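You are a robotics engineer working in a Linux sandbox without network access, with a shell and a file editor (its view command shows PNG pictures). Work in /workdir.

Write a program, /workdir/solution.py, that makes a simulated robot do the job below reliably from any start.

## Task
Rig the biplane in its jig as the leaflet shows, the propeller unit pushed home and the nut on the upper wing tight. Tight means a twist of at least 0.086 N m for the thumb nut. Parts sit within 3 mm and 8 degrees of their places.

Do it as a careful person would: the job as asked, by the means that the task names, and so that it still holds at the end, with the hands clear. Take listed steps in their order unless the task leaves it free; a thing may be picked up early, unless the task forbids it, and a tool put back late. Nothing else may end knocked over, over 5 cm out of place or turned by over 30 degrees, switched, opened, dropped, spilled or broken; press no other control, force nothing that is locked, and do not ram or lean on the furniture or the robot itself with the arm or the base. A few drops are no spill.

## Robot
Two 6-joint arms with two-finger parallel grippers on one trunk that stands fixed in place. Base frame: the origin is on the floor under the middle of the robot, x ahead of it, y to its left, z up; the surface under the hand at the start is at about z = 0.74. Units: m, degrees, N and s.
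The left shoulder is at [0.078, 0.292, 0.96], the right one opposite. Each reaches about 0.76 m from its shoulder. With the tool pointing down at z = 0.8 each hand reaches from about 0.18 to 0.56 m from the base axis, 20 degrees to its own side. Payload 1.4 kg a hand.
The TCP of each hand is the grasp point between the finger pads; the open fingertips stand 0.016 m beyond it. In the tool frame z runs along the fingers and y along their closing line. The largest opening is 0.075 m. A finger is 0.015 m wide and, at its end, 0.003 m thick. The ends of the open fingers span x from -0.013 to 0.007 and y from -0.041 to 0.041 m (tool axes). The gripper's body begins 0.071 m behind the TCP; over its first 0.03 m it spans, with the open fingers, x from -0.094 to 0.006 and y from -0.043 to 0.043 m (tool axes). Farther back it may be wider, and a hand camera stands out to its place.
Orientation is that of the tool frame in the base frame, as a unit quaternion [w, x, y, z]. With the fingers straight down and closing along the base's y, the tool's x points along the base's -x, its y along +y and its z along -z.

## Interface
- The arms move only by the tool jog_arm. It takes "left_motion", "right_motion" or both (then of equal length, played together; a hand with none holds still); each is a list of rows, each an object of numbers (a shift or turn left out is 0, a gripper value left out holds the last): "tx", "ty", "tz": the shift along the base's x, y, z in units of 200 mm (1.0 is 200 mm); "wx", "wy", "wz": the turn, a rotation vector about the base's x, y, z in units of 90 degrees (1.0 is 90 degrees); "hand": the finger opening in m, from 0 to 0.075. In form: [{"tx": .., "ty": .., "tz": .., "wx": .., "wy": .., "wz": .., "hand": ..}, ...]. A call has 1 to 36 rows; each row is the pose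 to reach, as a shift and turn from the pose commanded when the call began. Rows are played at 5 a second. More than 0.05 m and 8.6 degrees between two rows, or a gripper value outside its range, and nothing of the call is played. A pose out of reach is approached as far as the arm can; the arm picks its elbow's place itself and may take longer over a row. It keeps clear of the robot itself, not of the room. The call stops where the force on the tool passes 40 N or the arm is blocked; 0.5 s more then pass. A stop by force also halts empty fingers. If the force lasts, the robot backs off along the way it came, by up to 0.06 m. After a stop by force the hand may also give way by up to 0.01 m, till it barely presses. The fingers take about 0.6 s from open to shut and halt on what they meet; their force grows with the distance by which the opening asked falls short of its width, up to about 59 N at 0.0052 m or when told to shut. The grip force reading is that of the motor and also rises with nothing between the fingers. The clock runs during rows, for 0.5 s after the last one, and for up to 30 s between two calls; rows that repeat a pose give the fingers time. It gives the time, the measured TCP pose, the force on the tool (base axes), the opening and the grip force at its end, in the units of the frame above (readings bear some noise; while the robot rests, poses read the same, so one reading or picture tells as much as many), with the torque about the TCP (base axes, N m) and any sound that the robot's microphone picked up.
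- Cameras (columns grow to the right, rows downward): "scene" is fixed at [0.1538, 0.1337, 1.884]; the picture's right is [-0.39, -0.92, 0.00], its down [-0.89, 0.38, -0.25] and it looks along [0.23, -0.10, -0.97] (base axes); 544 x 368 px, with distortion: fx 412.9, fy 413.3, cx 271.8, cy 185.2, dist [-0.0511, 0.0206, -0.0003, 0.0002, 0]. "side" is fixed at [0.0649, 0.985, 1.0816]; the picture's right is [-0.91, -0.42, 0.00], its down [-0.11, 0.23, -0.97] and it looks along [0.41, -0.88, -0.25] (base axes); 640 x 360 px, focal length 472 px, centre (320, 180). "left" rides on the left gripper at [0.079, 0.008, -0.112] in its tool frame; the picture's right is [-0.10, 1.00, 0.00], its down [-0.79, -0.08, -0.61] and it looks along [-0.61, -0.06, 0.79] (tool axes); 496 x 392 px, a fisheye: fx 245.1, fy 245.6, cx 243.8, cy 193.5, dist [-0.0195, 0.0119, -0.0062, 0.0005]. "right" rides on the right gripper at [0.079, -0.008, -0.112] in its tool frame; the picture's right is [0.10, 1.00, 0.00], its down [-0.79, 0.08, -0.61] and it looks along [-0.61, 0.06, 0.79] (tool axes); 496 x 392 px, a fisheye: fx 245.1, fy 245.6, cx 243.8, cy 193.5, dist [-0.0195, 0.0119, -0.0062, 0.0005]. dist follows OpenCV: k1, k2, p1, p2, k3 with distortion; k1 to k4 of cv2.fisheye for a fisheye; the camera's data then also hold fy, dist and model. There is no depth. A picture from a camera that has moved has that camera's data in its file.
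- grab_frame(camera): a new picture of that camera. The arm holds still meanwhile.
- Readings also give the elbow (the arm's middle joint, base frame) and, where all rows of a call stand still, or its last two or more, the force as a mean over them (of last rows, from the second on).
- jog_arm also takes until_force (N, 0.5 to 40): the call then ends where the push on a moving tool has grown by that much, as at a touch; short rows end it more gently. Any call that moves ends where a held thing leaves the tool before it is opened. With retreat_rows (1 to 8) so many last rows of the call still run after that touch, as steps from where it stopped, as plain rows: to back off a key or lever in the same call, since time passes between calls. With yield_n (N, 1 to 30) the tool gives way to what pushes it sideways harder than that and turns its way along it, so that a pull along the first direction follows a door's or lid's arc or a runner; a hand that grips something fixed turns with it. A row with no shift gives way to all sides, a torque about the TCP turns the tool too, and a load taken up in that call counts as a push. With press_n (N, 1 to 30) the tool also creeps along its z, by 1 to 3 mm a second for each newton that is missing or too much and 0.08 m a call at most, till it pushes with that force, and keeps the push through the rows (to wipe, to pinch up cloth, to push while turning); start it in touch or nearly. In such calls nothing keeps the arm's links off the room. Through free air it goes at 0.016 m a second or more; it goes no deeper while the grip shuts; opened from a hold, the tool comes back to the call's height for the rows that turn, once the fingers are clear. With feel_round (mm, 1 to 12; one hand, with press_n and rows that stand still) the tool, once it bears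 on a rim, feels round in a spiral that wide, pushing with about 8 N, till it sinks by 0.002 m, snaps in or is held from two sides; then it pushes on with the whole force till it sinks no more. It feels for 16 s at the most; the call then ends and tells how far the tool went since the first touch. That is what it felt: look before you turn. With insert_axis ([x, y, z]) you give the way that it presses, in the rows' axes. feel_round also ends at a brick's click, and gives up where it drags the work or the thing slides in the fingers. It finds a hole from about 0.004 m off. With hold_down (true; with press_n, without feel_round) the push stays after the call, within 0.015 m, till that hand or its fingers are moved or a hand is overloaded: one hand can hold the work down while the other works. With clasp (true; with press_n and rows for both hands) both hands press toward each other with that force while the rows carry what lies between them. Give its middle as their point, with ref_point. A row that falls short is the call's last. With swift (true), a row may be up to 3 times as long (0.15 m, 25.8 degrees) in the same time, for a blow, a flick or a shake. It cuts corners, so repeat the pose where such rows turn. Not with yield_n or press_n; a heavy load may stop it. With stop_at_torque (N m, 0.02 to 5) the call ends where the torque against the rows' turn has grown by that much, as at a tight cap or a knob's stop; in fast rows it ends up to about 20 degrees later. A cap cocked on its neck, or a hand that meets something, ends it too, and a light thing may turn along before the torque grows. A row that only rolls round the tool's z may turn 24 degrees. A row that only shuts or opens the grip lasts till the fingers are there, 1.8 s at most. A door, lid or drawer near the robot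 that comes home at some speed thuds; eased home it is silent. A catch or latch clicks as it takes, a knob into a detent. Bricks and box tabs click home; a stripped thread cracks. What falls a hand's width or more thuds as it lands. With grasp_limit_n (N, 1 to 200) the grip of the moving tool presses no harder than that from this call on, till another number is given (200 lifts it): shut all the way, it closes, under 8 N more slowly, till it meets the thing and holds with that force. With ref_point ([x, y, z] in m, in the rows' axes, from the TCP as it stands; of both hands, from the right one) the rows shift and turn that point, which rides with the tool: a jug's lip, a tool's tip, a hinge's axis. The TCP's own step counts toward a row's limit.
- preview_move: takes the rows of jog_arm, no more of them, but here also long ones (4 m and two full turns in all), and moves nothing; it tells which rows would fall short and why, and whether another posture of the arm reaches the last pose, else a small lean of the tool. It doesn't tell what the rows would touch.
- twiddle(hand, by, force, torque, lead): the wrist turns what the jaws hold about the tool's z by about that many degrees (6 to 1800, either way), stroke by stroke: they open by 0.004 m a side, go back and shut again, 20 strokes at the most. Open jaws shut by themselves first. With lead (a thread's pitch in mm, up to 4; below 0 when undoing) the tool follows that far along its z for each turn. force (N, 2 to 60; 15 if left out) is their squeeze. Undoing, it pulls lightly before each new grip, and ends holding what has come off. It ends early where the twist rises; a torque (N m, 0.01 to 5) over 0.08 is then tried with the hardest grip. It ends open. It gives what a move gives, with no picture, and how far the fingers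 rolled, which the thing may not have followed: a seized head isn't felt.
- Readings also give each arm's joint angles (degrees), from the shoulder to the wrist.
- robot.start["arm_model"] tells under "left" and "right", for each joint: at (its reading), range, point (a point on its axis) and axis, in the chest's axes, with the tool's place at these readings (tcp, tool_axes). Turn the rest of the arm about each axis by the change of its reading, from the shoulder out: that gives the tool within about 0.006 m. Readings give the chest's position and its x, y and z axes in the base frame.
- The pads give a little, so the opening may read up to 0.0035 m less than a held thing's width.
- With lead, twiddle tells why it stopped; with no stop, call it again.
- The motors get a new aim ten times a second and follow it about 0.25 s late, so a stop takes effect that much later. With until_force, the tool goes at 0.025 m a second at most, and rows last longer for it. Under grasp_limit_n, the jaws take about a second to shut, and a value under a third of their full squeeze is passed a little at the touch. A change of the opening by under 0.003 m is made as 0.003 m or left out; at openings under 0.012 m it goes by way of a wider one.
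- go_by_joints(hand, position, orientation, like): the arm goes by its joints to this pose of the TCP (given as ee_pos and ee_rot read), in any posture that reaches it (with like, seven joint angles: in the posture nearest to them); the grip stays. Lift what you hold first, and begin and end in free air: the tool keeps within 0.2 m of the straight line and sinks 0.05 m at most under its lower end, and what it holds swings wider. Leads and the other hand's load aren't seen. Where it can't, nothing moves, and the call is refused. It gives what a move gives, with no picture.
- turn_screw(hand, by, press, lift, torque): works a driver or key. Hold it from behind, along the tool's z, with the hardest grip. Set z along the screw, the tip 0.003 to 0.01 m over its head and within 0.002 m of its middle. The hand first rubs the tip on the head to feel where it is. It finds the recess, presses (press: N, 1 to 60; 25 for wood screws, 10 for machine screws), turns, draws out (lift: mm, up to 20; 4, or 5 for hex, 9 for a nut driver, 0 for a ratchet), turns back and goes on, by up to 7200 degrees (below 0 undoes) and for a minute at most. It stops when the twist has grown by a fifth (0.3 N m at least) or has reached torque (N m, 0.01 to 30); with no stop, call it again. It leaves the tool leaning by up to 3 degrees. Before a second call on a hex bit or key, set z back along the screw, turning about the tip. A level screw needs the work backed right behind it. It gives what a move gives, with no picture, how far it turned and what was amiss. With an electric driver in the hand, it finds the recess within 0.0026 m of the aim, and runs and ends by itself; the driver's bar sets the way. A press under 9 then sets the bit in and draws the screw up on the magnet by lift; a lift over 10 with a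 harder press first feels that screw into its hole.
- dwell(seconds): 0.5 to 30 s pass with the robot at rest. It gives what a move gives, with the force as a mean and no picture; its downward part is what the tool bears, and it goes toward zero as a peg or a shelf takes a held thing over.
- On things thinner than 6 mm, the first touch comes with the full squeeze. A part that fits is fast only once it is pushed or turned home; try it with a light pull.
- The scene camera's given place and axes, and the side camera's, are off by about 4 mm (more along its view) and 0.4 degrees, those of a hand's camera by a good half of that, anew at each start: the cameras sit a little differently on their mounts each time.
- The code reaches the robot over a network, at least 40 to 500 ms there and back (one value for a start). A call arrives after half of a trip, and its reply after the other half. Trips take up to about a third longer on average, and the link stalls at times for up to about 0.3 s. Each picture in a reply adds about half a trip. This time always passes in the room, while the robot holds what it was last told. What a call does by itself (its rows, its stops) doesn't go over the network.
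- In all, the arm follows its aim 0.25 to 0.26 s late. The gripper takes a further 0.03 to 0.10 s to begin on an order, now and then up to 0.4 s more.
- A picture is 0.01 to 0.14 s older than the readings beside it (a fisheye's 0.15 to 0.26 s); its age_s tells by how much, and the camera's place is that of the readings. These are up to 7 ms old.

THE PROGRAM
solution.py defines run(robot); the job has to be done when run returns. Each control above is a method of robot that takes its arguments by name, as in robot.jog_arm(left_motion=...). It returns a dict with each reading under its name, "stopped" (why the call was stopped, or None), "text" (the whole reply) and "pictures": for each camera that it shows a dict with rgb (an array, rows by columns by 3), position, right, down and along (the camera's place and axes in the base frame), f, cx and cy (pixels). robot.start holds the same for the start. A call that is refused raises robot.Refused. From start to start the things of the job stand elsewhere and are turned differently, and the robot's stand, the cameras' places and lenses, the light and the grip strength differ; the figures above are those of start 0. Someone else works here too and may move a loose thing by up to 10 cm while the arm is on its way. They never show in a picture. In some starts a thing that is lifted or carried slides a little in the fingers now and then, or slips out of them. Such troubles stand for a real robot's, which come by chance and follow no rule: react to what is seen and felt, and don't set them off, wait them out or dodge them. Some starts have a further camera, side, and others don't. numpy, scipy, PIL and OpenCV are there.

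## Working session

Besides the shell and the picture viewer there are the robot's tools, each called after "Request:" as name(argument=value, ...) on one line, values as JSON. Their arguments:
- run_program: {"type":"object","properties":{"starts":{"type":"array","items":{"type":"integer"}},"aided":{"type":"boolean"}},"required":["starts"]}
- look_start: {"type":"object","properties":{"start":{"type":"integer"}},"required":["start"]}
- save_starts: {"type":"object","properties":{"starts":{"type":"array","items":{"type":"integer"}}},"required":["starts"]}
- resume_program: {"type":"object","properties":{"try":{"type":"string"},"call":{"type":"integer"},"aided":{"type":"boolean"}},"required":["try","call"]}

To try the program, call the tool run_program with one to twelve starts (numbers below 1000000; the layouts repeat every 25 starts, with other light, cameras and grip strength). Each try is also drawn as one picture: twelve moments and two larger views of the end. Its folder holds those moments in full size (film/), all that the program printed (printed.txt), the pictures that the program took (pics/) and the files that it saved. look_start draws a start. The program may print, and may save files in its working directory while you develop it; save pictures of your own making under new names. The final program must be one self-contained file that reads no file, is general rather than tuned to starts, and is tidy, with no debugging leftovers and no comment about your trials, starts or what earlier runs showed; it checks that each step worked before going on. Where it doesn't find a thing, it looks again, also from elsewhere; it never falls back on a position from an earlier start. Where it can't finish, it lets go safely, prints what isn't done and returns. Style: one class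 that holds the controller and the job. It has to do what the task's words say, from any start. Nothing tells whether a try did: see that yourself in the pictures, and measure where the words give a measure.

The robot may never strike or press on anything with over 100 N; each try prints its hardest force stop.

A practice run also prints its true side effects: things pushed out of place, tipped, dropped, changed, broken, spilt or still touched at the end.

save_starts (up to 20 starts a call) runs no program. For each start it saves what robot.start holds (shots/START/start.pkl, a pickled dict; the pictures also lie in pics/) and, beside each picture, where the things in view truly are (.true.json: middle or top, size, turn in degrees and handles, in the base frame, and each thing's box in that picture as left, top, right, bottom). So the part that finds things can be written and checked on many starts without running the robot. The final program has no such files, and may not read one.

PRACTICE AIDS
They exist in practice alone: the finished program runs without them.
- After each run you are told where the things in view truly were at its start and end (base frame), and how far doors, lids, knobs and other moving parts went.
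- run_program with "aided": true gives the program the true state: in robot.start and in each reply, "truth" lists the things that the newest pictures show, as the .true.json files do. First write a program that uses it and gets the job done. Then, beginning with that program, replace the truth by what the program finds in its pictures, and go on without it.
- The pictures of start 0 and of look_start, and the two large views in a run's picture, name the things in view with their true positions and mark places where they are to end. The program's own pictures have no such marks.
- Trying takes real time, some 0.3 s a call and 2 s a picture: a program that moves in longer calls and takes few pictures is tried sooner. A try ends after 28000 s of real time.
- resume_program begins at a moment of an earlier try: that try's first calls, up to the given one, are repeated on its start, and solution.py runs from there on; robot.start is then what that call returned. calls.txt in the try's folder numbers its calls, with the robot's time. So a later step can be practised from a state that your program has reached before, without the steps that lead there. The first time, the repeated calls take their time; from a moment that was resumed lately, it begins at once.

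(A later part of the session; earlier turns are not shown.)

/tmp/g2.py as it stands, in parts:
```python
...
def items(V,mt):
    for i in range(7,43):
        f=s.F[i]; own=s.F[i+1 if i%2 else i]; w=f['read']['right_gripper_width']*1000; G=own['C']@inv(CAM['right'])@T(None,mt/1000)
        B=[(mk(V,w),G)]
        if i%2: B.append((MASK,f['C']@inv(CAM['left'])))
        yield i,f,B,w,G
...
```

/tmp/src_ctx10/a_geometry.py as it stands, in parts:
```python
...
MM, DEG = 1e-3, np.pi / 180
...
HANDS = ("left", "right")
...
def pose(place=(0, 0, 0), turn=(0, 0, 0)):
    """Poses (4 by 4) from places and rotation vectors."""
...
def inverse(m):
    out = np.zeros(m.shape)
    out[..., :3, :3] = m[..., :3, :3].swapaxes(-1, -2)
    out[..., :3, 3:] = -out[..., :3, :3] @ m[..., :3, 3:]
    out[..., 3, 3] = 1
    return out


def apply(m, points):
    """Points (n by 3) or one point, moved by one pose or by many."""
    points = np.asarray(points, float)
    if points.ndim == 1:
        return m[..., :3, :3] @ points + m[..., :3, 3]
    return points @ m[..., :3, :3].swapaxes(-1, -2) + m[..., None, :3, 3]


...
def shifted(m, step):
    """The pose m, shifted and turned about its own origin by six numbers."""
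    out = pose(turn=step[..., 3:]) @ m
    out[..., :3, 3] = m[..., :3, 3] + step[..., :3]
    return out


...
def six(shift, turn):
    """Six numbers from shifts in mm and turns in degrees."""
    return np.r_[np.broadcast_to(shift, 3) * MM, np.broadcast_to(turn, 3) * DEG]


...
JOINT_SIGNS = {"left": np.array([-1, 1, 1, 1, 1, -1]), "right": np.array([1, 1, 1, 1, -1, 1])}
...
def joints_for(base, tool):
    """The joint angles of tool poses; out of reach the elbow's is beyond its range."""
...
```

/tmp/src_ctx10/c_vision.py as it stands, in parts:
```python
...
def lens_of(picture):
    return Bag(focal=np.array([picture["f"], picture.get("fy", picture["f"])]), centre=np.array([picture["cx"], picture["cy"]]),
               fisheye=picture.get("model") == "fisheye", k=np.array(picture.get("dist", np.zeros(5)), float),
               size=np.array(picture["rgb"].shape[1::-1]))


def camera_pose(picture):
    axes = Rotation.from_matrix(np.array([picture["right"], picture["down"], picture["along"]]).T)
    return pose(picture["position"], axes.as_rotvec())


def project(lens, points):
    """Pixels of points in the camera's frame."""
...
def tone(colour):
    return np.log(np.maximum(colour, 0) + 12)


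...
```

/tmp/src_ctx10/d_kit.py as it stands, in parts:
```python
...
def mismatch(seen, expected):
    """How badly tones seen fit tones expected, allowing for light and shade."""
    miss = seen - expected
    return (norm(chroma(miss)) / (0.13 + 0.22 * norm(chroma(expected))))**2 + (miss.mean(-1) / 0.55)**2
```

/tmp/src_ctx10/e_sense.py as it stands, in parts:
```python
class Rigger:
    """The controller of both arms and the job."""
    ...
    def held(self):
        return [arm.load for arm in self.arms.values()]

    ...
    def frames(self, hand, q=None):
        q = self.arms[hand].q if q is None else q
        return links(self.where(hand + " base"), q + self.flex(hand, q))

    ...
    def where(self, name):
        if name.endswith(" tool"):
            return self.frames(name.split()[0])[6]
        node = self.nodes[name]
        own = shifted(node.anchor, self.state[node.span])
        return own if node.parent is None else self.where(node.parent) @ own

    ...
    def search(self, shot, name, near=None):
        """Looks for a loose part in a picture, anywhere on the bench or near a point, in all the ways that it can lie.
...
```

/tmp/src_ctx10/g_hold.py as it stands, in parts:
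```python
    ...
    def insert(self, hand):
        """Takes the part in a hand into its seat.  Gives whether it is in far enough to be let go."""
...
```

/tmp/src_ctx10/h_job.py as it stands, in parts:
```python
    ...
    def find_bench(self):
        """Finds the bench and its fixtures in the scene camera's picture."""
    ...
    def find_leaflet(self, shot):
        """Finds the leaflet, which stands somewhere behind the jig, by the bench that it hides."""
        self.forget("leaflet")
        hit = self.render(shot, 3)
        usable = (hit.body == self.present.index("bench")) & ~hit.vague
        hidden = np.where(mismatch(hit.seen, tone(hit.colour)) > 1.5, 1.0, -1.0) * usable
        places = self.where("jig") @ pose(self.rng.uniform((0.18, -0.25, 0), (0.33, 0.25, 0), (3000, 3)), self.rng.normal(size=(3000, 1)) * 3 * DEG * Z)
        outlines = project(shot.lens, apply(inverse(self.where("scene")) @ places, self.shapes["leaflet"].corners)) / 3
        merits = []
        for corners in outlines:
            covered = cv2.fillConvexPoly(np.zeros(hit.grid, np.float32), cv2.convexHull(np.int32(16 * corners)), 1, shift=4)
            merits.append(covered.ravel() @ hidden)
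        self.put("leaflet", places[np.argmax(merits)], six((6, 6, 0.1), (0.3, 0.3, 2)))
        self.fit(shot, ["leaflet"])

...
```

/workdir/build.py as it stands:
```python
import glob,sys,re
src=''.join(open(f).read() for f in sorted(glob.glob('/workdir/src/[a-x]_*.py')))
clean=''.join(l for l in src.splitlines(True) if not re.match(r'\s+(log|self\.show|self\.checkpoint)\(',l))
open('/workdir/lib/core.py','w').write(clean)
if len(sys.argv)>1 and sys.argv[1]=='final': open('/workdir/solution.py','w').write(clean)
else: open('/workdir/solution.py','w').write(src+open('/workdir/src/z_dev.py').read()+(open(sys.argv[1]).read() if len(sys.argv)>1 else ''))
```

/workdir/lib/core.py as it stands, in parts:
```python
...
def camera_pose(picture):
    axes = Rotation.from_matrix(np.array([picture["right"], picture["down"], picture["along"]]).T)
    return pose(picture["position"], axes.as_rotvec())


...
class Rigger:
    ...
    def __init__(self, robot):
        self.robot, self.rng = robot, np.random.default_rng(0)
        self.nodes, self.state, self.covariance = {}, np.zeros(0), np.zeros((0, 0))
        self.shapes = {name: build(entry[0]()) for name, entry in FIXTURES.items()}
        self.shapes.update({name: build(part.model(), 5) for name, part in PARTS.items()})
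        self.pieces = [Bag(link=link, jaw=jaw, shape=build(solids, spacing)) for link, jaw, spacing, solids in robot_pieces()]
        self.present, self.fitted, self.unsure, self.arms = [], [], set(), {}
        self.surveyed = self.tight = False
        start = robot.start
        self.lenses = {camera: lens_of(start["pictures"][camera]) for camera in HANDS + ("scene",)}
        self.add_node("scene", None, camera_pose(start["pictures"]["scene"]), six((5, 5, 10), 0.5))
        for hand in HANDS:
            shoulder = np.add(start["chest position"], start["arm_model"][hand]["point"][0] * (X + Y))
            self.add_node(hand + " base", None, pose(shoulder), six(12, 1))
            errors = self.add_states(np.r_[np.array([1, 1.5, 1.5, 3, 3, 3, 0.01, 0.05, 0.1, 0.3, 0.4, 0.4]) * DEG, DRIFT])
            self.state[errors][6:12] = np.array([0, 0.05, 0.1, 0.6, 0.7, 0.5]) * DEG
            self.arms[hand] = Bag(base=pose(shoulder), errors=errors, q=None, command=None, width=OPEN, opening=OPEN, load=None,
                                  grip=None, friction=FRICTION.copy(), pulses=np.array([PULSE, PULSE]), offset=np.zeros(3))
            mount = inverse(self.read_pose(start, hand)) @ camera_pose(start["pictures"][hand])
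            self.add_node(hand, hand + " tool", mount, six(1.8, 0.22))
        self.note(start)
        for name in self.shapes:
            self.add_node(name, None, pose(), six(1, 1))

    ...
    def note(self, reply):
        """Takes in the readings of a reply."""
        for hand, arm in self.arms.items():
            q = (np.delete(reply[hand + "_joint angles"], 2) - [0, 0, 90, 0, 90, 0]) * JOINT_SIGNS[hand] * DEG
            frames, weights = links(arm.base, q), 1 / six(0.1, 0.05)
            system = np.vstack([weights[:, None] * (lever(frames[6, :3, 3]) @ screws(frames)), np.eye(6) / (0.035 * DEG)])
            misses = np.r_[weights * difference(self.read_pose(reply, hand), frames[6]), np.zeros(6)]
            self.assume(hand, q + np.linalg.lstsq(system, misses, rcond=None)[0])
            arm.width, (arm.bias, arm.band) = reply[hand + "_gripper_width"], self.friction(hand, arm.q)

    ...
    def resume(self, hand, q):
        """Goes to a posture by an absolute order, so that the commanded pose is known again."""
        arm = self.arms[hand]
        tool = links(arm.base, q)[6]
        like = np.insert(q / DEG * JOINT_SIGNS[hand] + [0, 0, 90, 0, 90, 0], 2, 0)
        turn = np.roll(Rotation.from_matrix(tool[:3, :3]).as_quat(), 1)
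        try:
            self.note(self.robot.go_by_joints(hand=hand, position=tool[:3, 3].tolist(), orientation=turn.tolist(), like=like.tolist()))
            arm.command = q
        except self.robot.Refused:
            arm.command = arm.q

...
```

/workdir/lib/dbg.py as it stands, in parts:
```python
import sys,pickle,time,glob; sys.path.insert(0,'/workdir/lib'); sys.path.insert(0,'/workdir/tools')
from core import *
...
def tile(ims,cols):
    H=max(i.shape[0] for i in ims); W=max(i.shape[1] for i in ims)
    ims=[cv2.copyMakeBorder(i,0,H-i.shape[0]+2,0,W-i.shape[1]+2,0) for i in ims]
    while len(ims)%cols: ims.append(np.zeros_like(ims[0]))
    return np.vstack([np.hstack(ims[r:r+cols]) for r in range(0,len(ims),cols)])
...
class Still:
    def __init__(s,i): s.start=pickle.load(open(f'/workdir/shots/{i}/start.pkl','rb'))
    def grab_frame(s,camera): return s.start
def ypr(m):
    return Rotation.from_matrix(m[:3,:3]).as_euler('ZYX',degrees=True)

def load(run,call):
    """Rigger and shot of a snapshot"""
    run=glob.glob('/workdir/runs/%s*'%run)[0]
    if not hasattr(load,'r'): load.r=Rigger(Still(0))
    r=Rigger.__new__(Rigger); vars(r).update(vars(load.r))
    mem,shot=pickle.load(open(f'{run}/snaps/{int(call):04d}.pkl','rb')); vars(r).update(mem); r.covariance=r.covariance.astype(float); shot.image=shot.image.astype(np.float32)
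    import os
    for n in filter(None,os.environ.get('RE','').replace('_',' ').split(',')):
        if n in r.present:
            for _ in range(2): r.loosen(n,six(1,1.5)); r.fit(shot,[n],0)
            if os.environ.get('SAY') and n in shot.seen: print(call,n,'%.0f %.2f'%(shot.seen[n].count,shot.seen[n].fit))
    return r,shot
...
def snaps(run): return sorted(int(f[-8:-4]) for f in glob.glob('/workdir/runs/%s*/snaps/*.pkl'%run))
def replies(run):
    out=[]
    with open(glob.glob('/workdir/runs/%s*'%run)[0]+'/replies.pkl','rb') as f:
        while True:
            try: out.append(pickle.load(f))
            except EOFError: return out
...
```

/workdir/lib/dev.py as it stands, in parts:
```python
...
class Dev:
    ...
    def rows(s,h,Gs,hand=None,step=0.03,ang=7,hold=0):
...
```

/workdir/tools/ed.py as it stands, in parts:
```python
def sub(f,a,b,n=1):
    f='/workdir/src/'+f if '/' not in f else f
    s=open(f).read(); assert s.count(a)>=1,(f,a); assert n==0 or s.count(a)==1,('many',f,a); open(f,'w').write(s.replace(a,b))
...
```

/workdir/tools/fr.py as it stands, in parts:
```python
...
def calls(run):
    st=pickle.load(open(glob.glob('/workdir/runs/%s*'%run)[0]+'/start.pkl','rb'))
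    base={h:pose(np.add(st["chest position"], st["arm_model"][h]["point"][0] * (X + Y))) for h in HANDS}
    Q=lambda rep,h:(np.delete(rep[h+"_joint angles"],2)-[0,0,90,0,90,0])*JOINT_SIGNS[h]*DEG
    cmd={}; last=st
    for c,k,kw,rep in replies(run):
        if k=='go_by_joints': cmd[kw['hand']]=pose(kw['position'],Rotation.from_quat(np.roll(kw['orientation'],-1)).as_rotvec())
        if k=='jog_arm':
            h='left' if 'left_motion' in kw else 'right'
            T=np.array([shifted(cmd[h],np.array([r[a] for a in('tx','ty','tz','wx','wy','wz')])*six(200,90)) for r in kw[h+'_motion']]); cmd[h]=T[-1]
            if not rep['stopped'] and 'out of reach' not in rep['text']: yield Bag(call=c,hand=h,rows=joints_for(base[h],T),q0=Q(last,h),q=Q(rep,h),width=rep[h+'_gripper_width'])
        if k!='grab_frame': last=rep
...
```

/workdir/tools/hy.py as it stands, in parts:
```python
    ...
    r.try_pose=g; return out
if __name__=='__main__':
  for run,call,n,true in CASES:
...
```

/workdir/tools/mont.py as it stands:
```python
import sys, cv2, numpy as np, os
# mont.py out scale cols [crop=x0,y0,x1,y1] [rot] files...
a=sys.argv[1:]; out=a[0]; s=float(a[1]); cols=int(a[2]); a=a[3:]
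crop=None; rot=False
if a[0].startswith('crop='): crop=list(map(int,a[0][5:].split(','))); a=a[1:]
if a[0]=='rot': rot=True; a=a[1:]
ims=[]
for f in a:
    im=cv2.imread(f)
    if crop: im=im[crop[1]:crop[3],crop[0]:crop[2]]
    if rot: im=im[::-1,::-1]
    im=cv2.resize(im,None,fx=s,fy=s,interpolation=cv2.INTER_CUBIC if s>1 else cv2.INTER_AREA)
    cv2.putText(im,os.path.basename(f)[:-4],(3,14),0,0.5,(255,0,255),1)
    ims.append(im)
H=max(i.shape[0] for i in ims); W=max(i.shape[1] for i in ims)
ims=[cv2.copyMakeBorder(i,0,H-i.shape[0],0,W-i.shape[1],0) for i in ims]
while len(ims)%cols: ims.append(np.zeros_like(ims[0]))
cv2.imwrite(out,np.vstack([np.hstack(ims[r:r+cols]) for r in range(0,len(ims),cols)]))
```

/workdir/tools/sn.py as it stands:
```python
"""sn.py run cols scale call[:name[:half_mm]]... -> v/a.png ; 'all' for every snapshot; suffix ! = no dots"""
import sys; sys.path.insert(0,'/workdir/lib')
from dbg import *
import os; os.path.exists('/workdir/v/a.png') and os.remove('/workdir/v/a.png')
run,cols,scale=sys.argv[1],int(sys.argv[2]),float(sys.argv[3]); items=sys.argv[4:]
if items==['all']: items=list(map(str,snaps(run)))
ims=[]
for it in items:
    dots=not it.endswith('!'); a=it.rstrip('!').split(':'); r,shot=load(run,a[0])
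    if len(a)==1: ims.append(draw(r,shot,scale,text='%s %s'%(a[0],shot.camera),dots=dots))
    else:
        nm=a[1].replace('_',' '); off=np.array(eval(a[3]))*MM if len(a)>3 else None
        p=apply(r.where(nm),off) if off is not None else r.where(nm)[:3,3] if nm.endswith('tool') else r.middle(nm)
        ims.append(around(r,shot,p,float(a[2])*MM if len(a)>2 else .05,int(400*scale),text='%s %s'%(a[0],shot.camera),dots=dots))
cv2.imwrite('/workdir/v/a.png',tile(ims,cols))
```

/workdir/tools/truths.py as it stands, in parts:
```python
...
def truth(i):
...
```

```bash
cd /workdir; export OMP_NUM_THREADS=1 OPENBLAS_NUM_THREADS=1; cat > tools/cl.py <<'E'
"""cl.py run call.. : nearest approach of the arm to known bodies along the commanded rows of calls"""
import sys; sys.path.insert(0,'/workdir/lib'); sys.path.insert(0,'/workdir/tools')
from dbg import *
def allcalls(run):
    st=pickle.load(open(glob.glob('/workdir/runs/%s*'%run)[0]+'/start.pkl','rb'))
    base={h:pose(np.add(st["chest position"], st["arm_model"][h]["point"][0] * (X + Y))) for h in HANDS}
    Q=lambda rep,h:(np.delete(rep[h+"_joint angles"],2)-[0,0,90,0,90,0])*JOINT_SIGNS[h]*DEG
    cmd={}; last=st
    for c,k,kw,rep in replies(run):
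        if k=='go_by_joints': cmd[kw['hand']]=pose(kw['position'],Rotation.from_quat(np.roll(kw['orientation'],-1)).as_rotvec())
        if k=='jog_arm':
            h='left' if 'left_motion' in kw else 'right'
            T=np.array([shifted(cmd[h],np.array([r[a] for a in('tx','ty','tz','wx','wy','wz')])*six(200,90)) for r in kw[h+'_motion']]); cmd[h]=T[-1]
            yield Bag(call=c,hand=h,rows=joints_for(base[h],T),q0=Q(last,h),q=Q(rep,h),width=rep[h+'_gripper_width'],stop=rep['stopped'])
        if k!='grab_frame': last=rep
def sd(shape,P):
    return np.min([(P@shape.normals[s.faces].T-shape.offsets[s.faces]).max(1) for s in shape.solids if not s.flat],0)
NAMES=['tip','mid','root']*2+['body','camera','bracket','motor','link3','forearm','upper']
def near(r,c,q):
    fr=r.frames(c.hand,q); best=[]
    for i,p in enumerate(r.pieces):
        P=apply(fr[p.link]@pose(p.jaw*c.width/2*Y),p.shape.skin)
        for n in r.present:
            if n in r.held(): continue
            best.append((sd(r.shapes[n],apply(inverse(r.where(n)),P)).min(),NAMES[i],n))
    ld=r.arms[c.hand].load
    if ld:
        P=apply(fr[6]@inverse(r.where(c.hand+' tool'))@r.where(ld),r.shapes[ld].skin)
        best+=[(sd(r.shapes[n],apply(inverse(r.where(n)),P)).min(),'load',n) for n in r.present if n!=ld]
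    return sorted(best)[:2]
if __name__=='__main__':
  run=sys.argv[1]; C={c.call:c for c in allcalls(run)}; S=snaps(run)
  for call in map(int,sys.argv[2:]):
    r,_=load(run,max(s for s in S if s<call)); c=C[call]; print('call',call,c.hand,c.stop)
    for i,q in enumerate([c.q0]+list(c.rows)+[c.q]):
        b=near(r,c,q)
        if b[0][0]<.035 or i>len(c.rows): print(i,q/DEG,' | '.join('%.0f %s-%s'%(d/MM,a,n) for d,a,n in b))
E
python3 tools/cl.py 042_start111 416 434 55; python3 tools/cl.py 042_start122 694
```

```text
call 416 right None
13 [  5.75  58.96 -35.12  36.35  -3.52  -3.01] 31 tip-pylon | 34 tip-pylon
14 [  6.56  59.92 -35.56  35.7   -6.83   3.64] 26 tip-pylon | 30 tip-pylon
15 [  7.34  60.85 -35.99  35.08 -10.03  10.05] 20 tip-pylon | 26 tip-pylon
16 [  8.07  61.73 -36.4   34.49 -13.05  16.1 ] 16 tip-pylon | 22 tip-pylon
17 [  8.75  62.53 -36.77  33.95 -15.82  21.66] 12 tip-pylon | 18 tip-pylon
18 [  9.36  63.25 -37.1   33.46 -18.31  26.65] 9 tip-pylon | 15 tip-pylon
19 [  9.89  63.88 -37.4   33.04 -20.49  31.02] 7 tip-pylon | 12 tip-pylon
20 [ 10.34  64.42 -37.65  32.67 -22.35  34.76] 6 tip-pylon | 9 tip-pylon
21 [ 10.72  64.88 -37.86  32.37 -23.91  37.89] 7 tip-pylon | 7 tip-pylon
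22 [ 11.04  65.26 -38.03  32.11 -25.21  40.5 ] 6 tip-pylon | 8 tip-pylon
23 [ 11.3   65.57 -38.18  31.9  -26.3   42.67] 4 tip-pylon | 10 tip-pylon
24 [ 11.53  65.84 -38.3   31.72 -27.23  44.54] 3 tip-pylon | 11 mid-pylon
25 [ 11.74  66.09 -38.41  31.55 -28.08  46.25] 2 tip-pylon | 10 mid-pylon
26 [ 11.74  66.09 -38.41  31.55 -28.08  46.25] 2 tip-pylon | 10 mid-pylon
27 [ 11.74  66.09 -38.41  31.55 -28.08  46.25] 2 tip-pylon | 10 mid-pylon
28 [ 11.1   63.82 -37.38  32.76 -26.87  45.18] 12 tip-pylon | 12 tip-pylon
29 [ 11.2  64.7 -38.5  33.1 -26.9  45.2] 9 tip-pylon | 10 tip-pylon
call 434 right None
0 [  9.4  70.6 -49.8  39.2 -25.8  44.7] 21 load-bench | 26 tip-bench
1 [ 11.13  66.73 -47.43  37.66 -25.92  44.62] 33 body-leaflet | 38 root-leaflet
2 [ 12.38  65.41 -45.8   37.37 -25.93  44.61] 31 body-leaflet | 35 tip-leaflet
3 [ 14.05  63.65 -43.63  36.99 -25.94  44.6 ] 30 body-leaflet | 31 load-leaflet
8 [ 30.02  46.84 -22.85  33.34 -26.05  44.47] 27 load-tailplane | 37 tip-tailplane
10 [ 37.7   38.79 -12.87  31.58 -26.11  44.41] 29 tip-fin | 30 load-fin
11 [ 41.01  35.32  -8.55  30.82 -26.13  44.39] 32 load-fin | 45 tip-fin
12 [ 43.79  32.41  -4.93  30.18 -26.15  44.37] 33 load-fuselage | 44 mid-fuselage
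13 [ 45.99  30.11  -2.07  29.68 -26.16  44.35] 23 load-fuselage | 34 tip-fuselage
14 [ 47.66  28.37   0.1   29.3  -26.18  44.34] 23 load-fuselage | 28 tip-fuselage
15 [ 48.92  27.06   1.73  29.01 -26.18  44.33] 24 load-fuselage | 29 tip-fuselage
16 [ 49.95  25.98   3.08  28.77 -26.19  44.32] 25 load-fuselage | 30 tip-fuselage
17 [ 49.95  25.98   3.08  28.77 -26.19  44.32] 25 load-fuselage | 30 tip-fuselage
18 [ 49.95  25.98   3.08  28.77 -26.19  44.32] 25 load-fuselage | 30 tip-fuselage
19 [ 49.33  27.69   2.35  29.84 -26.09  44.42] 15 load-fuselage | 20 tip-fuselage
20 [ 49.3  28.5   1.8  30.1 -25.8  45.1] 11 load-fuselage | 16 tip-fuselage
call 55 right stopped in row 25 (right hand): the force on the tool passed its limit at 40 N (the readings are from after the stop); the commanded pose is now the measured one
0 [ 29.2  49.   -2.7 -10.9 -66.1  45.3] 34 camera-jig | 44 bracket-jig
11 [ 24.9   49.9   -5.45  -3.98 -47.73  11.13] 24 camera-stand | 40 bracket-stand
12 [ 24.3   49.98  -5.72  -3.06 -44.94   5.73] 23 camera-stand | 35 bracket-stand
13 [ 23.66  50.07  -6.01  -2.08 -41.97  -0.02] 21 camera-stand | 32 bracket-stand
14 [ 22.98  50.16  -6.32  -1.04 -38.85  -6.09] 21 camera-stand | 38 bracket-stand
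15 [ 22.28  50.25  -6.63   0.04 -35.6  -12.39] 27 camera-stand | 41 tip-fuselage
16 [ 21.56  50.35  -6.96   1.14 -32.26 -18.86] 33 camera-stand | 40 tip-bench
18 [ 20.1   50.54  -7.62   3.38 -25.5  -31.96] 35 tip-bench | 43 tip-fuselage
19 [ 19.38  50.64  -7.94   4.49 -22.17 -38.42] 33 tip-bench | 42 mid-bench
20 [ 18.68  50.73  -8.26   5.56 -18.92 -44.72] 31 tip-bench | 41 mid-bench
21 [ 18.    50.82  -8.56   6.6  -15.79 -50.79] 30 tip-bench | 40 mid-bench
22 [ 17.36  50.91  -8.85   7.58 -12.82 -56.55] 28 tip-bench | 38 tip-leaflet
23 [ 16.76  50.99  -9.12   8.51 -10.04 -61.94] 28 tip-bench | 35 tip-leaflet
24 [ 16.2   51.06  -9.37   9.36  -7.46 -66.93] 27 tip-bench | 32 tip-leaflet
25 [ 15.7   51.13  -9.6   10.14  -5.11 -71.49] 26 tip-bench | 29 tip-leaflet
26 [ 15.24  51.19  -9.81  10.84  -3.   -75.59] 26 tip-bench | 28 tip-leaflet
27 [ 14.83  51.24  -9.99  11.46  -1.11 -79.24] 26 tip-leaflet | 26 tip-bench
28 [ 14.48  51.29 -10.15  12.01   0.55 -82.45] 24 tip-leaflet | 26 tip-bench
29 [ 14.16  51.33 -10.29  12.49   1.99 -85.26] 23 tip-leaflet | 25 tip-bench
30 [ 13.89  51.37 -10.41  12.91   3.26 -87.71] 22 tip-leaflet | 25 tip-bench
31 [ 13.65  51.4  -10.52  13.28   4.36 -89.85] 21 tip-leaflet | 25 tip-bench
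32 [ 13.44  51.43 -10.62  13.6    5.34 -91.75] 21 tip-leaflet | 25 tip-bench
33 [ 13.25  51.45 -10.7   13.9    6.24 -93.49] 20 tip-leaflet | 25 tip-bench
34 [ 13.06  51.48 -10.79  14.18   7.09 -95.14] 20 tip-leaflet | 25 tip-bench
35 [ 13.06  51.48 -10.79  14.18   7.09 -95.14] 20 tip-leaflet | 25 tip-bench
36 [ 13.06  51.48 -10.79  14.18   7.09 -95.14] 20 tip-leaflet | 25 tip-bench
37 [ 17.5  48.1 -11.    6.9 -16.6 -56.7] 38 tip-leaflet | 46 mid-leaflet
call 694 left stopped in row 32 (left hand): the force on the tool passed its limit at 40 N (the readings are from after the stop); the commanded pose is now the measured one
32 [-17.35  63.42  -7.62 -35.28  21.92  48.16] 26 tip-fin | 27 camera-rack
33 [-17.35  63.42  -7.62 -35.28  21.92  48.16] 26 tip-fin | 27 camera-rack
34 [-17.35  63.42  -7.62 -35.28  21.92  48.16] 26 tip-fin | 27 camera-rack
35 [-17.5   61.57  -6.52 -34.    22.96  47.05] 33 tip-fin | 35 root-rack
36 [-18.9  55.6  -6.4 -36.4  24.1  48.5] 51 tip-leaflet | 64 tip-leaflet
```

```bash
cd /workdir; export OMP_NUM_THREADS=1 OPENBLAS_NUM_THREADS=1; grep -H "passed its limit\|blocked" runs/04[012]*/log.txt | cut -c1-110; cat > /tmp/st.py <<'E'
import sys; sys.path.insert(0,'/workdir/tools')
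from cl import *
import re
for run in sys.argv[1:]:
    S=snaps(run)
    for c in allcalls(run):
        if c.stop and ('limit' in c.stop or 'blocked' in c.stop):
            row=int(re.search(r'row (\d+)',c.stop).group(1)); r,_=load(run,max(s for s in S if s<c.call)); q=c.rows[max(min(row,len(c.rows))-2,0)]
            fr=r.frames(c.hand,q)
            low=sorted((apply(fr[p.link],p.shape.skin)[:,2].min()-.74,NAMES[i]) for i,p in enumerate(r.pieces))
            print(run,c.call,c.hand,'row %d/%d'%(row,len(c.rows)),q/DEG,'tcp',(fr[6,:3,3]*1000).round(),' | '.join('%.0f %s-%s'%(d/MM,a,n) for d,a,n in near(r,c,q)),'low %.0f %s'%(low[0][0]/MM,low[0][1]))
E
python3 /tmp/st.py 042_start102 042_start111 042_start122 042_start105
```

```text
runs/042_start102/log.txt:[75] STOP jog_arm stopped in row 9 (right hand): the force on the tool passed its li
runs/042_start105/log.txt:[498] STOP jog_arm stopped in row 21 (right hand): the arm was blocked (hand on some
runs/042_start111/log.txt:[55] STOP jog_arm stopped in row 25 (right hand): the force on the tool passed its l
runs/042_start122/log.txt:[694] STOP jog_arm stopped in row 32 (left hand): the force on the tool passed its l
runs/042_start122/log.txt:[1067] STOP jog_arm stopped in row 8 (right hand): the force on the tool passed its 
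runs/042_start122/log.txt:[1075] STOP jog_arm stopped in row 9 (right hand): the force on the tool passed its 
runs/042_start122/log.txt:[1100] STOP jog_arm stopped in row 8 (right hand): the force on the tool passed its 
runs/042_start122/log.txt:[1108] STOP jog_arm stopped in row 8 (right hand): the force on the tool passed its 
runs/042_start122/log.txt:[1180] STOP jog_arm stopped in row 8 (left hand): the force on the tool passed its l
runs/042_start122/log.txt:[1194] STOP jog_arm stopped in row 24 (left hand): the force on the tool passed its 
runs/042_start122/log.txt:[1229] STOP jog_arm stopped in row 33 (left hand): the force on the tool passed its 
runs/042_start122/log.txt:[1231] STOP jog_arm stopped in row 4 (left hand): the force on the tool passed its l
runs/042_start122/log.txt:[1233] STOP jog_arm stopped in row 4 (left hand): the force on the tool passed its l
042_start102 75 right row 9/12 [ 17.15  78.04 -47.54  15.51 -10.46  14.8 ] tcp [ 696. -116.  741.] -12 tip-bench | -12 tip-bench low -16 tip
042_start111 55 right row 25/36 [ 16.2   51.06  -9.37   9.36  -7.46 -66.93] tcp [ 639. -199.  804.] 27 tip-bench | 32 tip-leaflet low 48 tip
042_start122 694 left row 32/35 [-17.37  61.99  -7.4  -34.35  22.05  48.  ] tcp [693. 200. 820.] 35 tip-fin | 36 root-rack low 51 camera
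042_start122 1067 right row 8/12 [  5.08  80.17 -35.26 -47.83  38.13  92.44] tcp [ 724. -109.  872.] 3 tip-fin | 11 mid-fin low 88 body
042_start122 1075 right row 9/20 [  6.46  82.04 -36.78 -51.55  38.28  91.79] tcp [720. -93. 874.] 0 tip-fin | 5 mid-fin low 84 link3
042_start122 1100 right row 8/12 [  6.08  81.34 -37.21 -43.97  40.17  91.66] tcp [719. -93. 864.] 11 mid-fin | 11 tip-fin low 81 body
042_start122 1108 right row 8/16 [  5.94  83.35 -40.53 -44.31  39.05  90.85] tcp [726. -95. 867.] 7 mid-fin | 8 tip-fin low 84 body
042_start122 1180 left row 8/19 [  1.18  63.99 -27.21   9.64 -33.25  44.  ] tcp [683. 251. 796.] 32 tip-leaflet | 32 tip-bench low 41 tip
042_start122 1194 left row 24/25 [ -8.63  59.55 -13.48 -12.19  22.47 -27.46] tcp [690. 249. 797.] 18 camera-rack | 31 tip-fin low 31 camera
042_start122 1229 left row 33/34 [  0.99  53.33  -0.83 -19.44 -26.25  54.23] tcp [672. 268. 814.] 35 mid-rack | 39 tip-bench low 52 camera
042_start122 1231 left row 4/35 [ -0.24  51.54  -2.86 -15.19 -25.91  49.78] tcp [673. 254. 831.] 49 mid-rack | 49 tip-rack low 67 camera
042_start122 1233 left row 4/29 [ -1.17  51.98  -4.82 -14.87 -23.55  46.33] tcp [680. 250. 836.] 52 tip-leaflet | 56 camera-rack low 70 camera
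042_start105 498 right row 21/21 [ 37.97  51.51 -21.79  30.25  13.68 -86.31] tcp [550.  46. 832.] 20 load-jig | 20 load-fuselage low 75 tip
```

```bash
cd /workdir; export OMP_NUM_THREADS=1 OPENBLAS_NUM_THREADS=1; python3 - <<'E'
import sys; sys.path.insert(0,'/workdir/lib')
from dbg import *
for s in (102,103,104,105,106,107,111,114,116,122,123,124):
    run='042_start%d'%s; st=pickle.load(open(glob.glob('/workdir/runs/%s*'%run)[0]+'/start.pkl','rb'))
    T={t['name']:t for t in st['truth']} if isinstance(st['truth'],list) else st['truth']
    if s==102: print(list(T)); print([ (k,v) for k,v in T.items() if 'leaf' in k or 'box' in k])
    S=snaps(run); out=[]
    for c in (S[1],[x for x in S if x>24][0],[x for x in S if x>120][0],S[-1]):
        r,_=load(run,c)
        if 'leaflet' in r.present: m=inverse(r.where('jig'))@r.where('leaflet'); out.append('%4.0f %4.0f %4.1f'%(*(m[:2,3]/MM),ypr(m)[0]))
    print(s,' | '.join(out))
E
```

```text
['lower wing', 'upper wing', 'tailplane', 'fuselage', 'wing strut', 'wing pylon', 'tail fin', 'propeller unit', 'thumb nut', 'mailing box lid flap', 'biplane leaflet']
[('mailing box lid flap', {'name': 'mailing box lid flap', 'centre': [0.3, -0.631, 0.741], 'handles': [[0.3, -0.621, 0.741]], 'moves': 'turns', 'axis': [1.0, 0.0, 0.0], 'pivot': [0.3, -0.65, 0.741], 'now': 0.0, 'shut_open': [90.0, 0.0]}), ('biplane leaflet', {'name': 'biplane leaflet', 'centre': [0.697, 0.0, 0.885], 'size': [0.42, 0.136, 0.29], 'yaw': -88.0, 'tilt': 0, 'foot_top_z': [0.74, 1.03]})]
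102  315   90  2.2 |  315   89  2.2 |  315   89  2.2 |  315   88  1.9
103  323  -70  0.4 |  322  -71  0.2 |  322  -71  0.4 |  320  -71  0.1
104  260   12  3.7 |  259   13  3.4 |  258   13  3.4 |  257   12  3.2
105  229  -44  1.3 |  227  -44  1.2 |  227  -44  1.3 |  225  -44  1.3
106  298   11  0.2 |  297   11 -0.1 |  297   11 -0.2 |  297   11 -0.3
107  262   19 -0.2 |  259   20 -0.2 |  259   20 -0.1 |  257   20 -0.1
111  329   25  3.6 |  329   24  3.7 |  329   24  3.7 |  329   24  3.7
114  225   52  4.9 |  225   52  4.9 |  224   52  4.8 |  223   52  4.8
116  237  -54  0.4 |  237  -54  0.2 |  237  -54  0.2 |  236  -54  0.2
122  332  185 -6.5 |  333  185 -6.3 |  333  185 -6.2 |  333  185 -6.2
123  322 -200  7.8 |  321 -200  7.7 |  321 -200  7.6 |  320 -200  7.5
124  243   53 -1.9 |  244   51 -1.9 |  244   51 -1.9 |  242   52 -1.4
```

```bash
cd /workdir; export OMP_NUM_THREADS=1 OPENBLAS_NUM_THREADS=1; python3 - <<'E'
import sys; sys.path.insert(0,'/workdir/lib')
from dbg import *
def tr(st,n): return [t for t in st['truth'] if t['name']==n]
for s in (102,103,104,105,106,107,111,114,116,122,123,124):
    run='042_start%d'%s; st=pickle.load(open(glob.glob('/workdir/runs/%s*'%run)[0]+'/start.pkl','rb'))
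    L=tr(st,'biplane leaflet')[0]; W=tr(st,'lower wing')[0]; J=np.array(W['centre'])+[.07,-.305,0]
    r,_=load(run,[x for x in snaps(run) if x>24][0]); m=inverse(r.where('jig'))@r.where('leaflet')
    print(s,'J',J[:2],'true centre rel',((np.array(L['centre'])-J)[:2]*1000).round(),L['size'],L['yaw']+90,' est %4.0f %4.0f %4.1f'%(*(m[:2,3]/MM),ypr(m)[0]))
import json
for i in range(25):
    T=json.load(open(f'/workdir/shots/{i}/pics/000_scene.true.json')) if glob.glob(f'/workdir/shots/{i}/pics/000_scene.true.json') else None
    if T is None: print(glob.glob(f'/workdir/shots/{i}/*/*')); break
    T=T if isinstance(T,list) else T.get('things',T)
    L=[t for t in T if t['name']=='biplane leaflet'][0]; W=[t for t in T if t['name']=='lower wing'][0]; J=np.array(W['centre'])+[.07,-.305,0]
    print(i,J[:2].round(3),((np.array(L['centre'])-J)[:2]*1000).round(),L['size'],round(L['yaw']+90,1),end=' ;\n')
E
python3 tools/sn.py 042_start122 2 1.1 3 ; cp v/a.png v/a1.png;  python3 tools/sn.py 042_start111 2 1.1 3; python3 tools/mont.py v/a.png 1 2 v/a1.png v/a.png
```

```text
102 J [ 0.47 -0.08] true centre rel [232.  85.] [0.42, 0.136, 0.29] 2.0  est  315   89  2.2Traceback (most recent call last):
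  File "<stdin>", line 6, in <module>
IndexError: list index out of range
```

View /workdir/v/a.png

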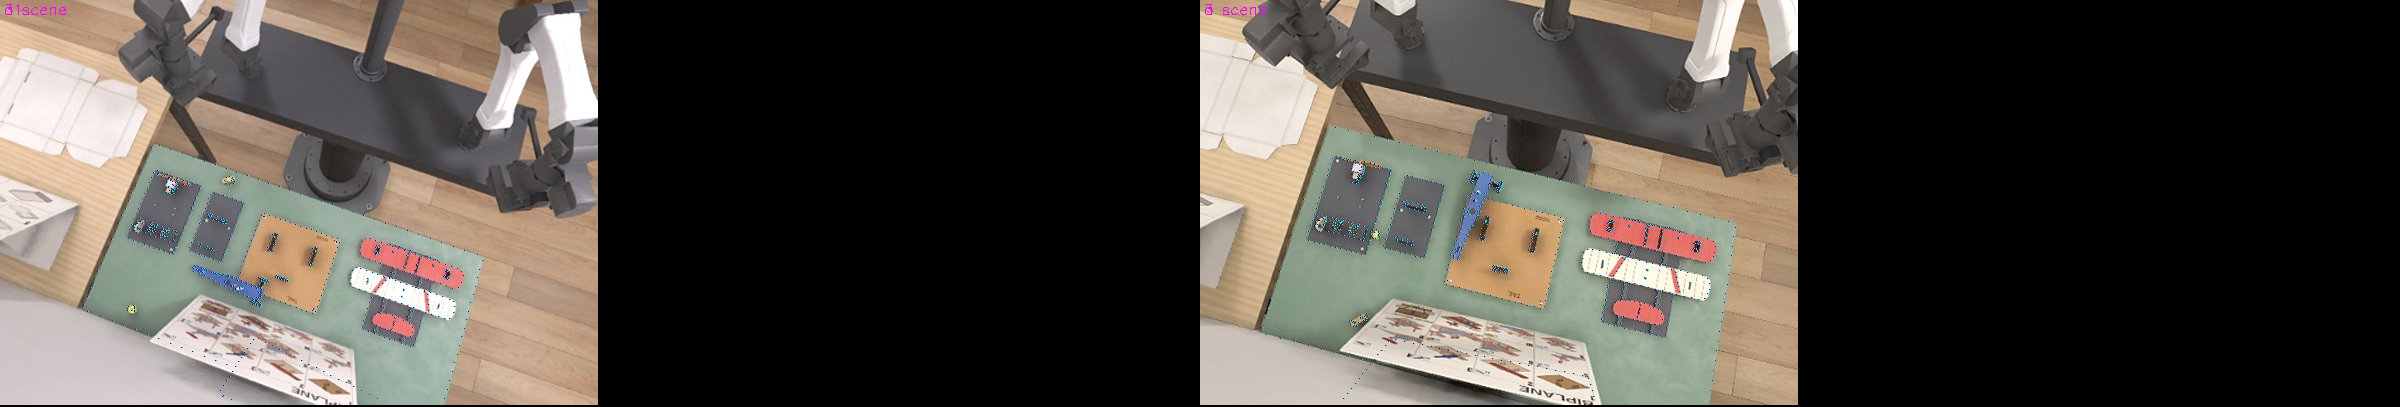

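```bash
cd /workdir; export OMP_NUM_THREADS=1 OPENBLAS_NUM_THREADS=1; cat tools/truths.py | head -30; cat tools/sc.py | head -40; python3 - <<'E'
import sys; sys.path.insert(0,'/workdir/lib')
from dbg import *
for s in (102,103,104,105,106,107,111,114,116,122,123,124):
    run='042_start%d'%s; st=pickle.load(open(glob.glob('/workdir/runs/%s*'%run)[0]+'/start.pkl','rb'))
    T={}
    for c,k,kw,rep in [(0,0,0,st)]+replies(run)[:200]:
        for t in rep.get('truth',[]): T.setdefault(t['name'],t)
    L=T.get('biplane leaflet'); W=T['lower wing']; J=np.array(W['centre'])+[.07,-.305,0]
    r,_=load(run,[x for x in snaps(run) if x>24][0]); m=inverse(r.where('jig'))@r.where('leaflet')
    print(s,'J',J[:2],' est %4.0f %4.0f %4.1f'%(*(m[:2,3]/MM),ypr(m)[0]),L and ('true centre rel',((np.array(L['centre'])-J)[:2]*1000).round(),L['size'],L['yaw']+90))
E
```

```text
import json,glob,sys,pickle
def truth(i):
    d={}
    for f in sorted(glob.glob(f'/workdir/shots/{i}/pics/*.true.json')):
        n=0
        for t in json.load(open(f))['things']:
            if 'mailing' in t['name']: continue
            k=t['name']
            if k=='wing strut': k+=str(round(t['centre'][1],3))
            d[k]=t
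    return d
if __name__=='__main__':
    for i in list(range(28))+[50,51]:
        d=truth(i)
        s=pickle.load(open(f'/workdir/shots/{i}/start.pkl','rb'))
        print('==',i,list(s['pictures']),s['left_ee_pos'],s['right_ee_pos'])
        for k,t in sorted(d.items()):
            if k.startswith('wing strut') or k in('upper wing','tailplane'): continue
            print('  ',k,t.get('centre'),t.get('yaw'),t.get('tilt'),t.get('foot_top_z'), t.get('size') if i==0 else '')
"""sc.py starts.. : scene search against truth"""
import sys; sys.path.insert(0,'/workdir/lib')
from dbg import *
from truths import truth
for i in map(int,sys.argv[1:]):
    r=Rigger(Still(i)); shot=r.find_bench(); tr=truth(i); f=tr['tail fin']['centre']; J=np.array([f[0]-.077,f[1]+.401,.74]); o=[]
    for n,k in(('fuselage','fuselage'),('propeller','propeller unit'),('pylon','wing pylon'),('nut','thumb nut')):
        if not r.search(shot,n): o.append(n[:3]+' MISSED'); continue
        m=inverse(r.where('jig'))@r.where(n); d=apply(m,r.shapes[n].middle)-(tr[k]['centre']-J); t=np.degrees(np.arccos(np.clip(m[2,2],-1,1)))
        dy=(ypr(m)[0]-tr[k]['yaw']-90+90)%180-90 if n!='fuselage' else (ypr(m)[0]-tr[k]['yaw']-90+180)%360-180
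        o.append('%s %2.0f t%3.0f/%2.0f y%3.0f'%(n[:3],norm(d)/MM,t,tr[k]['tilt'],dy*(n!='nut')))
    print('%2d'%i,' | '.join(o),flush=True)
102 J [ 0.47 -0.08]  est  315   89  2.2 ('true centre rel', array([232.,  85.]), [0.42, 0.136, 0.29], 2.0)
103 J [0.47 0.11]  est  322  -71  0.2 ('true centre rel', array([250., -57.]), [0.42, 0.136, 0.29], 2.0)
104 J [ 0.41 -0.08]  est  259   13  3.4 ('true centre rel', array([255.,  12.]), [0.42, 0.136, 0.29], 3.0)
105 J [0.41 0.11]  est  227  -44  1.2 ('true centre rel', array([224., -44.]), [0.42, 0.136, 0.29], 1.0)
106 J [0.48 0.02]  est  297   11 -0.1 ('true centre rel', array([255.,   3.]), [0.42, 0.136, 0.29], 0.0)
107 J [ 0.41 -0.08]  est  259   20 -0.2 ('true centre rel', array([257.,  20.]), [0.42, 0.136, 0.29], 0.0)
111 J [0.41 0.02]  est  329   24  3.7 ('true centre rel', array([256.,   1.]), [0.42, 0.136, 0.29], 1.0)
114 J [ 0.47 -0.03]  est  225   52  4.9 ('true centre rel', array([222.,  52.]), [0.42, 0.136, 0.29], 5.0)
116 J [ 0.52 -0.03]  est  237  -54  0.2 ('true centre rel', array([234., -54.]), [0.42, 0.136, 0.29], 0.0)
122 J [ 0.47 -0.03]  est  333  185 -6.3 ('true centre rel', array([257.,  20.]), [0.42, 0.136, 0.29], 0.0)
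123 J [ 0.47 -0.08]  est  321 -200  7.7 ('true centre rel', array([224., -91.]), [0.42, 0.136, 0.29], -3.0)
124 J [0.47 0.11]  est  244   51 -1.9 ('true centre rel', array([241.,  52.]), [0.42, 0.136, 0.29], -1.0)
```

```bash
cd /workdir; export OMP_NUM_THREADS=1 OPENBLAS_NUM_THREADS=1; cat tools/ed.py; python3 - <<'E'
import sys; sys.path.insert(0,'tools')
from ed import *
sub('h_job.py','''        hidden = np.where(mismatch(hit.seen, tone(hit.colour)) > 1.5, 1.0, -1.0) * usable
        places = self.where("jig") @ pose(self.rng.uniform((0.18, -0.25, 0), (0.33, 0.25, 0), (3000, 3)), self.rng.normal(size=(3000, 1)) * 3 * DEG * Z)
''','''        green = hit.seen @ [-0.5, 1, -0.5]
        hidden = np.clip((np.percentile(green[usable], 65) - green) / 0.1 - 1, -1, 1) * usable
        places = self.where("jig") @ pose(self.rng.uniform((0.19, -0.2, 0), (0.3, 0.2, 0), (3000, 3)), self.rng.normal(size=(3000, 1)) * 3 * DEG * Z)
''')
E
python3 build.py; cat > tools/lf.py <<'E'
"""lf.py : leaflet finding against truth, on shots and on the scene pictures of runs"""
import sys; sys.path.insert(0,'/workdir/lib')
from dbg import *
from truths import truth
def check(tag,r,L,W):
    shot=r.find_bench(); J=np.array(W['centre'])+[.07,-.305,0]; m=inverse(r.where('jig'))@r.where('leaflet')
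    t=(np.array(L['centre'])-J)[:2]*1000 if L else np.full(2,np.nan)
    print(tag,'%4.0f %4.0f %4.1f'%(*(m[:2,3]/MM),ypr(m)[0]),'off',(m[:2,3]/MM-t).round(),'%.1f'%(ypr(m)[0]-L['yaw']-90) if L else '','fit %.2f'%shot.seen['leaflet'].fit,end=' ;  ' )
for a in sys.argv[1:]:
    if 'start' in a:
        st=pickle.load(open(glob.glob('/workdir/runs/%s*'%a)[0]+'/start.pkl','rb')); T={}
        for c,k,kw,rep in [(0,0,0,st)]+replies(a)[:200]:
            for t in rep.get('truth',[]): T.setdefault(t['name'],t)
        s=Still(0); s.start=st
    else: T=truth(int(a)); s=Still(int(a))
    check(a[-3:],Rigger(s),T.get('biplane leaflet'),T['lower wing']); print()
E
(python3 tools/lf.py $(seq 0 20) > /tmp/o1 &  python3 tools/lf.py $(seq 21 27) 50 51 $(ls runs | grep 042) > /tmp/o2; wait); paste /tmp/o1 /tmp/o2
```

```text
def sub(f,a,b,n=1):
    f='/workdir/src/'+f if '/' not in f else f
    s=open(f).read(); assert s.count(a)>=1,(f,a); assert n==0 or s.count(a)==1,('many',f,a); open(f,'w').write(s.replace(a,b))
def cut(f,a,b,new):
    """replace from the start of a up to (not including) b"""
    f='/workdir/src/'+f if '/' not in f else f
    s=open(f).read(); i=s.index(a); j=len(s) if b is None else s.index(b,i+1); open(f,'w').write(s[:i]+new+s[j:])
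0  251   76 -0.0 off [nan nan]  fit 0.84 ;  	21  259   20  1.0 off [2. 0.] 1.0 fit 0.81 ;  
1  242  -49 -1.2 off [ 1. -1.] -0.2 fit 0.85 ;  	22  259   20  0.2 off [nan nan]  fit 0.78 ;  
2  236   85  2.2 off [nan nan]  fit 0.82 ;  	23  233  -91 -2.0 off [nan nan]  fit 0.67 ;  
3  254  -58  2.3 off [nan nan]  fit 0.77 ;  	24  246   51  0.2 off [nan nan]  fit 0.81 ;  
4  260   16  3.9 off [nan nan]  fit 0.79 ;  	25  252   76  0.2 off [nan nan]  fit 0.84 ;  
5  226  -44  1.4 off [nan nan]  fit 0.84 ;  	26  241  -49 -1.2 off [ 0. -1.] -0.2 fit 0.83 ;  
6  271    4  0.2 off [nan nan]  fit 0.79 ;  	27  236   86  1.9 off [nan nan]  fit 0.84 ;  
7  260   21  1.0 off [nan nan]  fit 0.83 ;  	50  251   76 -0.1 off [nan nan]  fit 0.82 ;  
8  256  -27  1.3 off [nan nan]  fit 0.80 ;  	51  245  -49 -0.3 off [ 4. -1.] 0.7 fit 0.72 ;  
9  264   20  0.6 off [nan nan]  fit 0.68 ;  	102  234   85  2.0 off [ 2. -0.] -0.0 fit 0.85 ;  
10  257    4 -1.8 off [ 3. -1.] 1.2 fit 0.74 ;  	103  253  -58  2.3 off [ 3. -1.] 0.3 fit 0.84 ;  
11  260   -0  1.4 off [nan nan]  fit 0.80 ;  	104  262   11  2.8 off [ 7. -1.] -0.2 fit 0.78 ;  
12  231    1 -4.0 off [nan nan]  fit 0.82 ;  	105  228  -45  1.4 off [ 4. -1.] 0.4 fit 0.85 ;  
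13  238   80  3.1 off [nan nan]  fit 0.78 ;  	106  269    3  0.2 off [14.  0.] 0.2 fit 0.75 ;  
14  225   53  5.5 off [nan nan]  fit 0.79 ;  	107  258   19 -0.1 off [ 1. -1.] -0.1 fit 0.82 ;  
15  241  -14 -0.3 off [-0.  1.] 0.7 fit 0.70 ;  	111  256   -2  1.3 off [-0. -3.] 0.3 fit 0.66 ;  
16  238  -54  0.9 off [4. 0.] 0.9 fit 0.80 ;  	114  226   52  5.2 off [ 4. -0.] 0.2 fit 0.81 ;  
17  260   50 -0.2 off [nan nan]  fit 0.83 ;  	116  237  -54  0.4 off [ 3. -0.] 0.4 fit 0.84 ;  
18  247   97  2.9 off [nan nan]  fit 0.71 ;  	122  257   20  0.2 off [ 0. -0.] 0.2 fit 0.83 ;  
19  269  -16 -0.7 off [ 7. -1.] 0.3 fit 0.73 ;  	123  231  -90 -1.7 off [7. 1.] 1.3 fit 0.81 ;  
20  219  101  2.1 off [nan nan]  fit 0.81 ;  	124  243   51 -1.1 off [ 2. -1.] -0.1 fit 0.83 ;  
```

```bash
cd /workdir; export OMP_NUM_THREADS=1 OPENBLAS_NUM_THREADS=1; python3 - <<'E'
import sys; sys.path.insert(0,'/workdir/lib')
from dbg import *
ims=[]
for i in (0,1,16):
    s=Still(i)
    if 'side' not in s.start['pictures']: continue
    r=Rigger(s); r.find_bench(); p=s.start['pictures']['side']; lens=lens_of(p); eye=camera_pose(p)
    im=np.ascontiguousarray(p['rgb'][...,::-1]); u=project(lens,apply(inverse(eye)@r.where('leaflet'),r.shapes['leaflet'].corners))
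    im=cv2.resize(im,None,fx=1.5,fy=1.5)
    for a in u: cv2.circle(im,tuple(np.int32(a*1.5)),3,(255,0,255),1)
    ims.append(im[:420,:600])
cv2.imwrite('v/a.png',tile(ims[:2],2))
E
```

```text
(no output)
```

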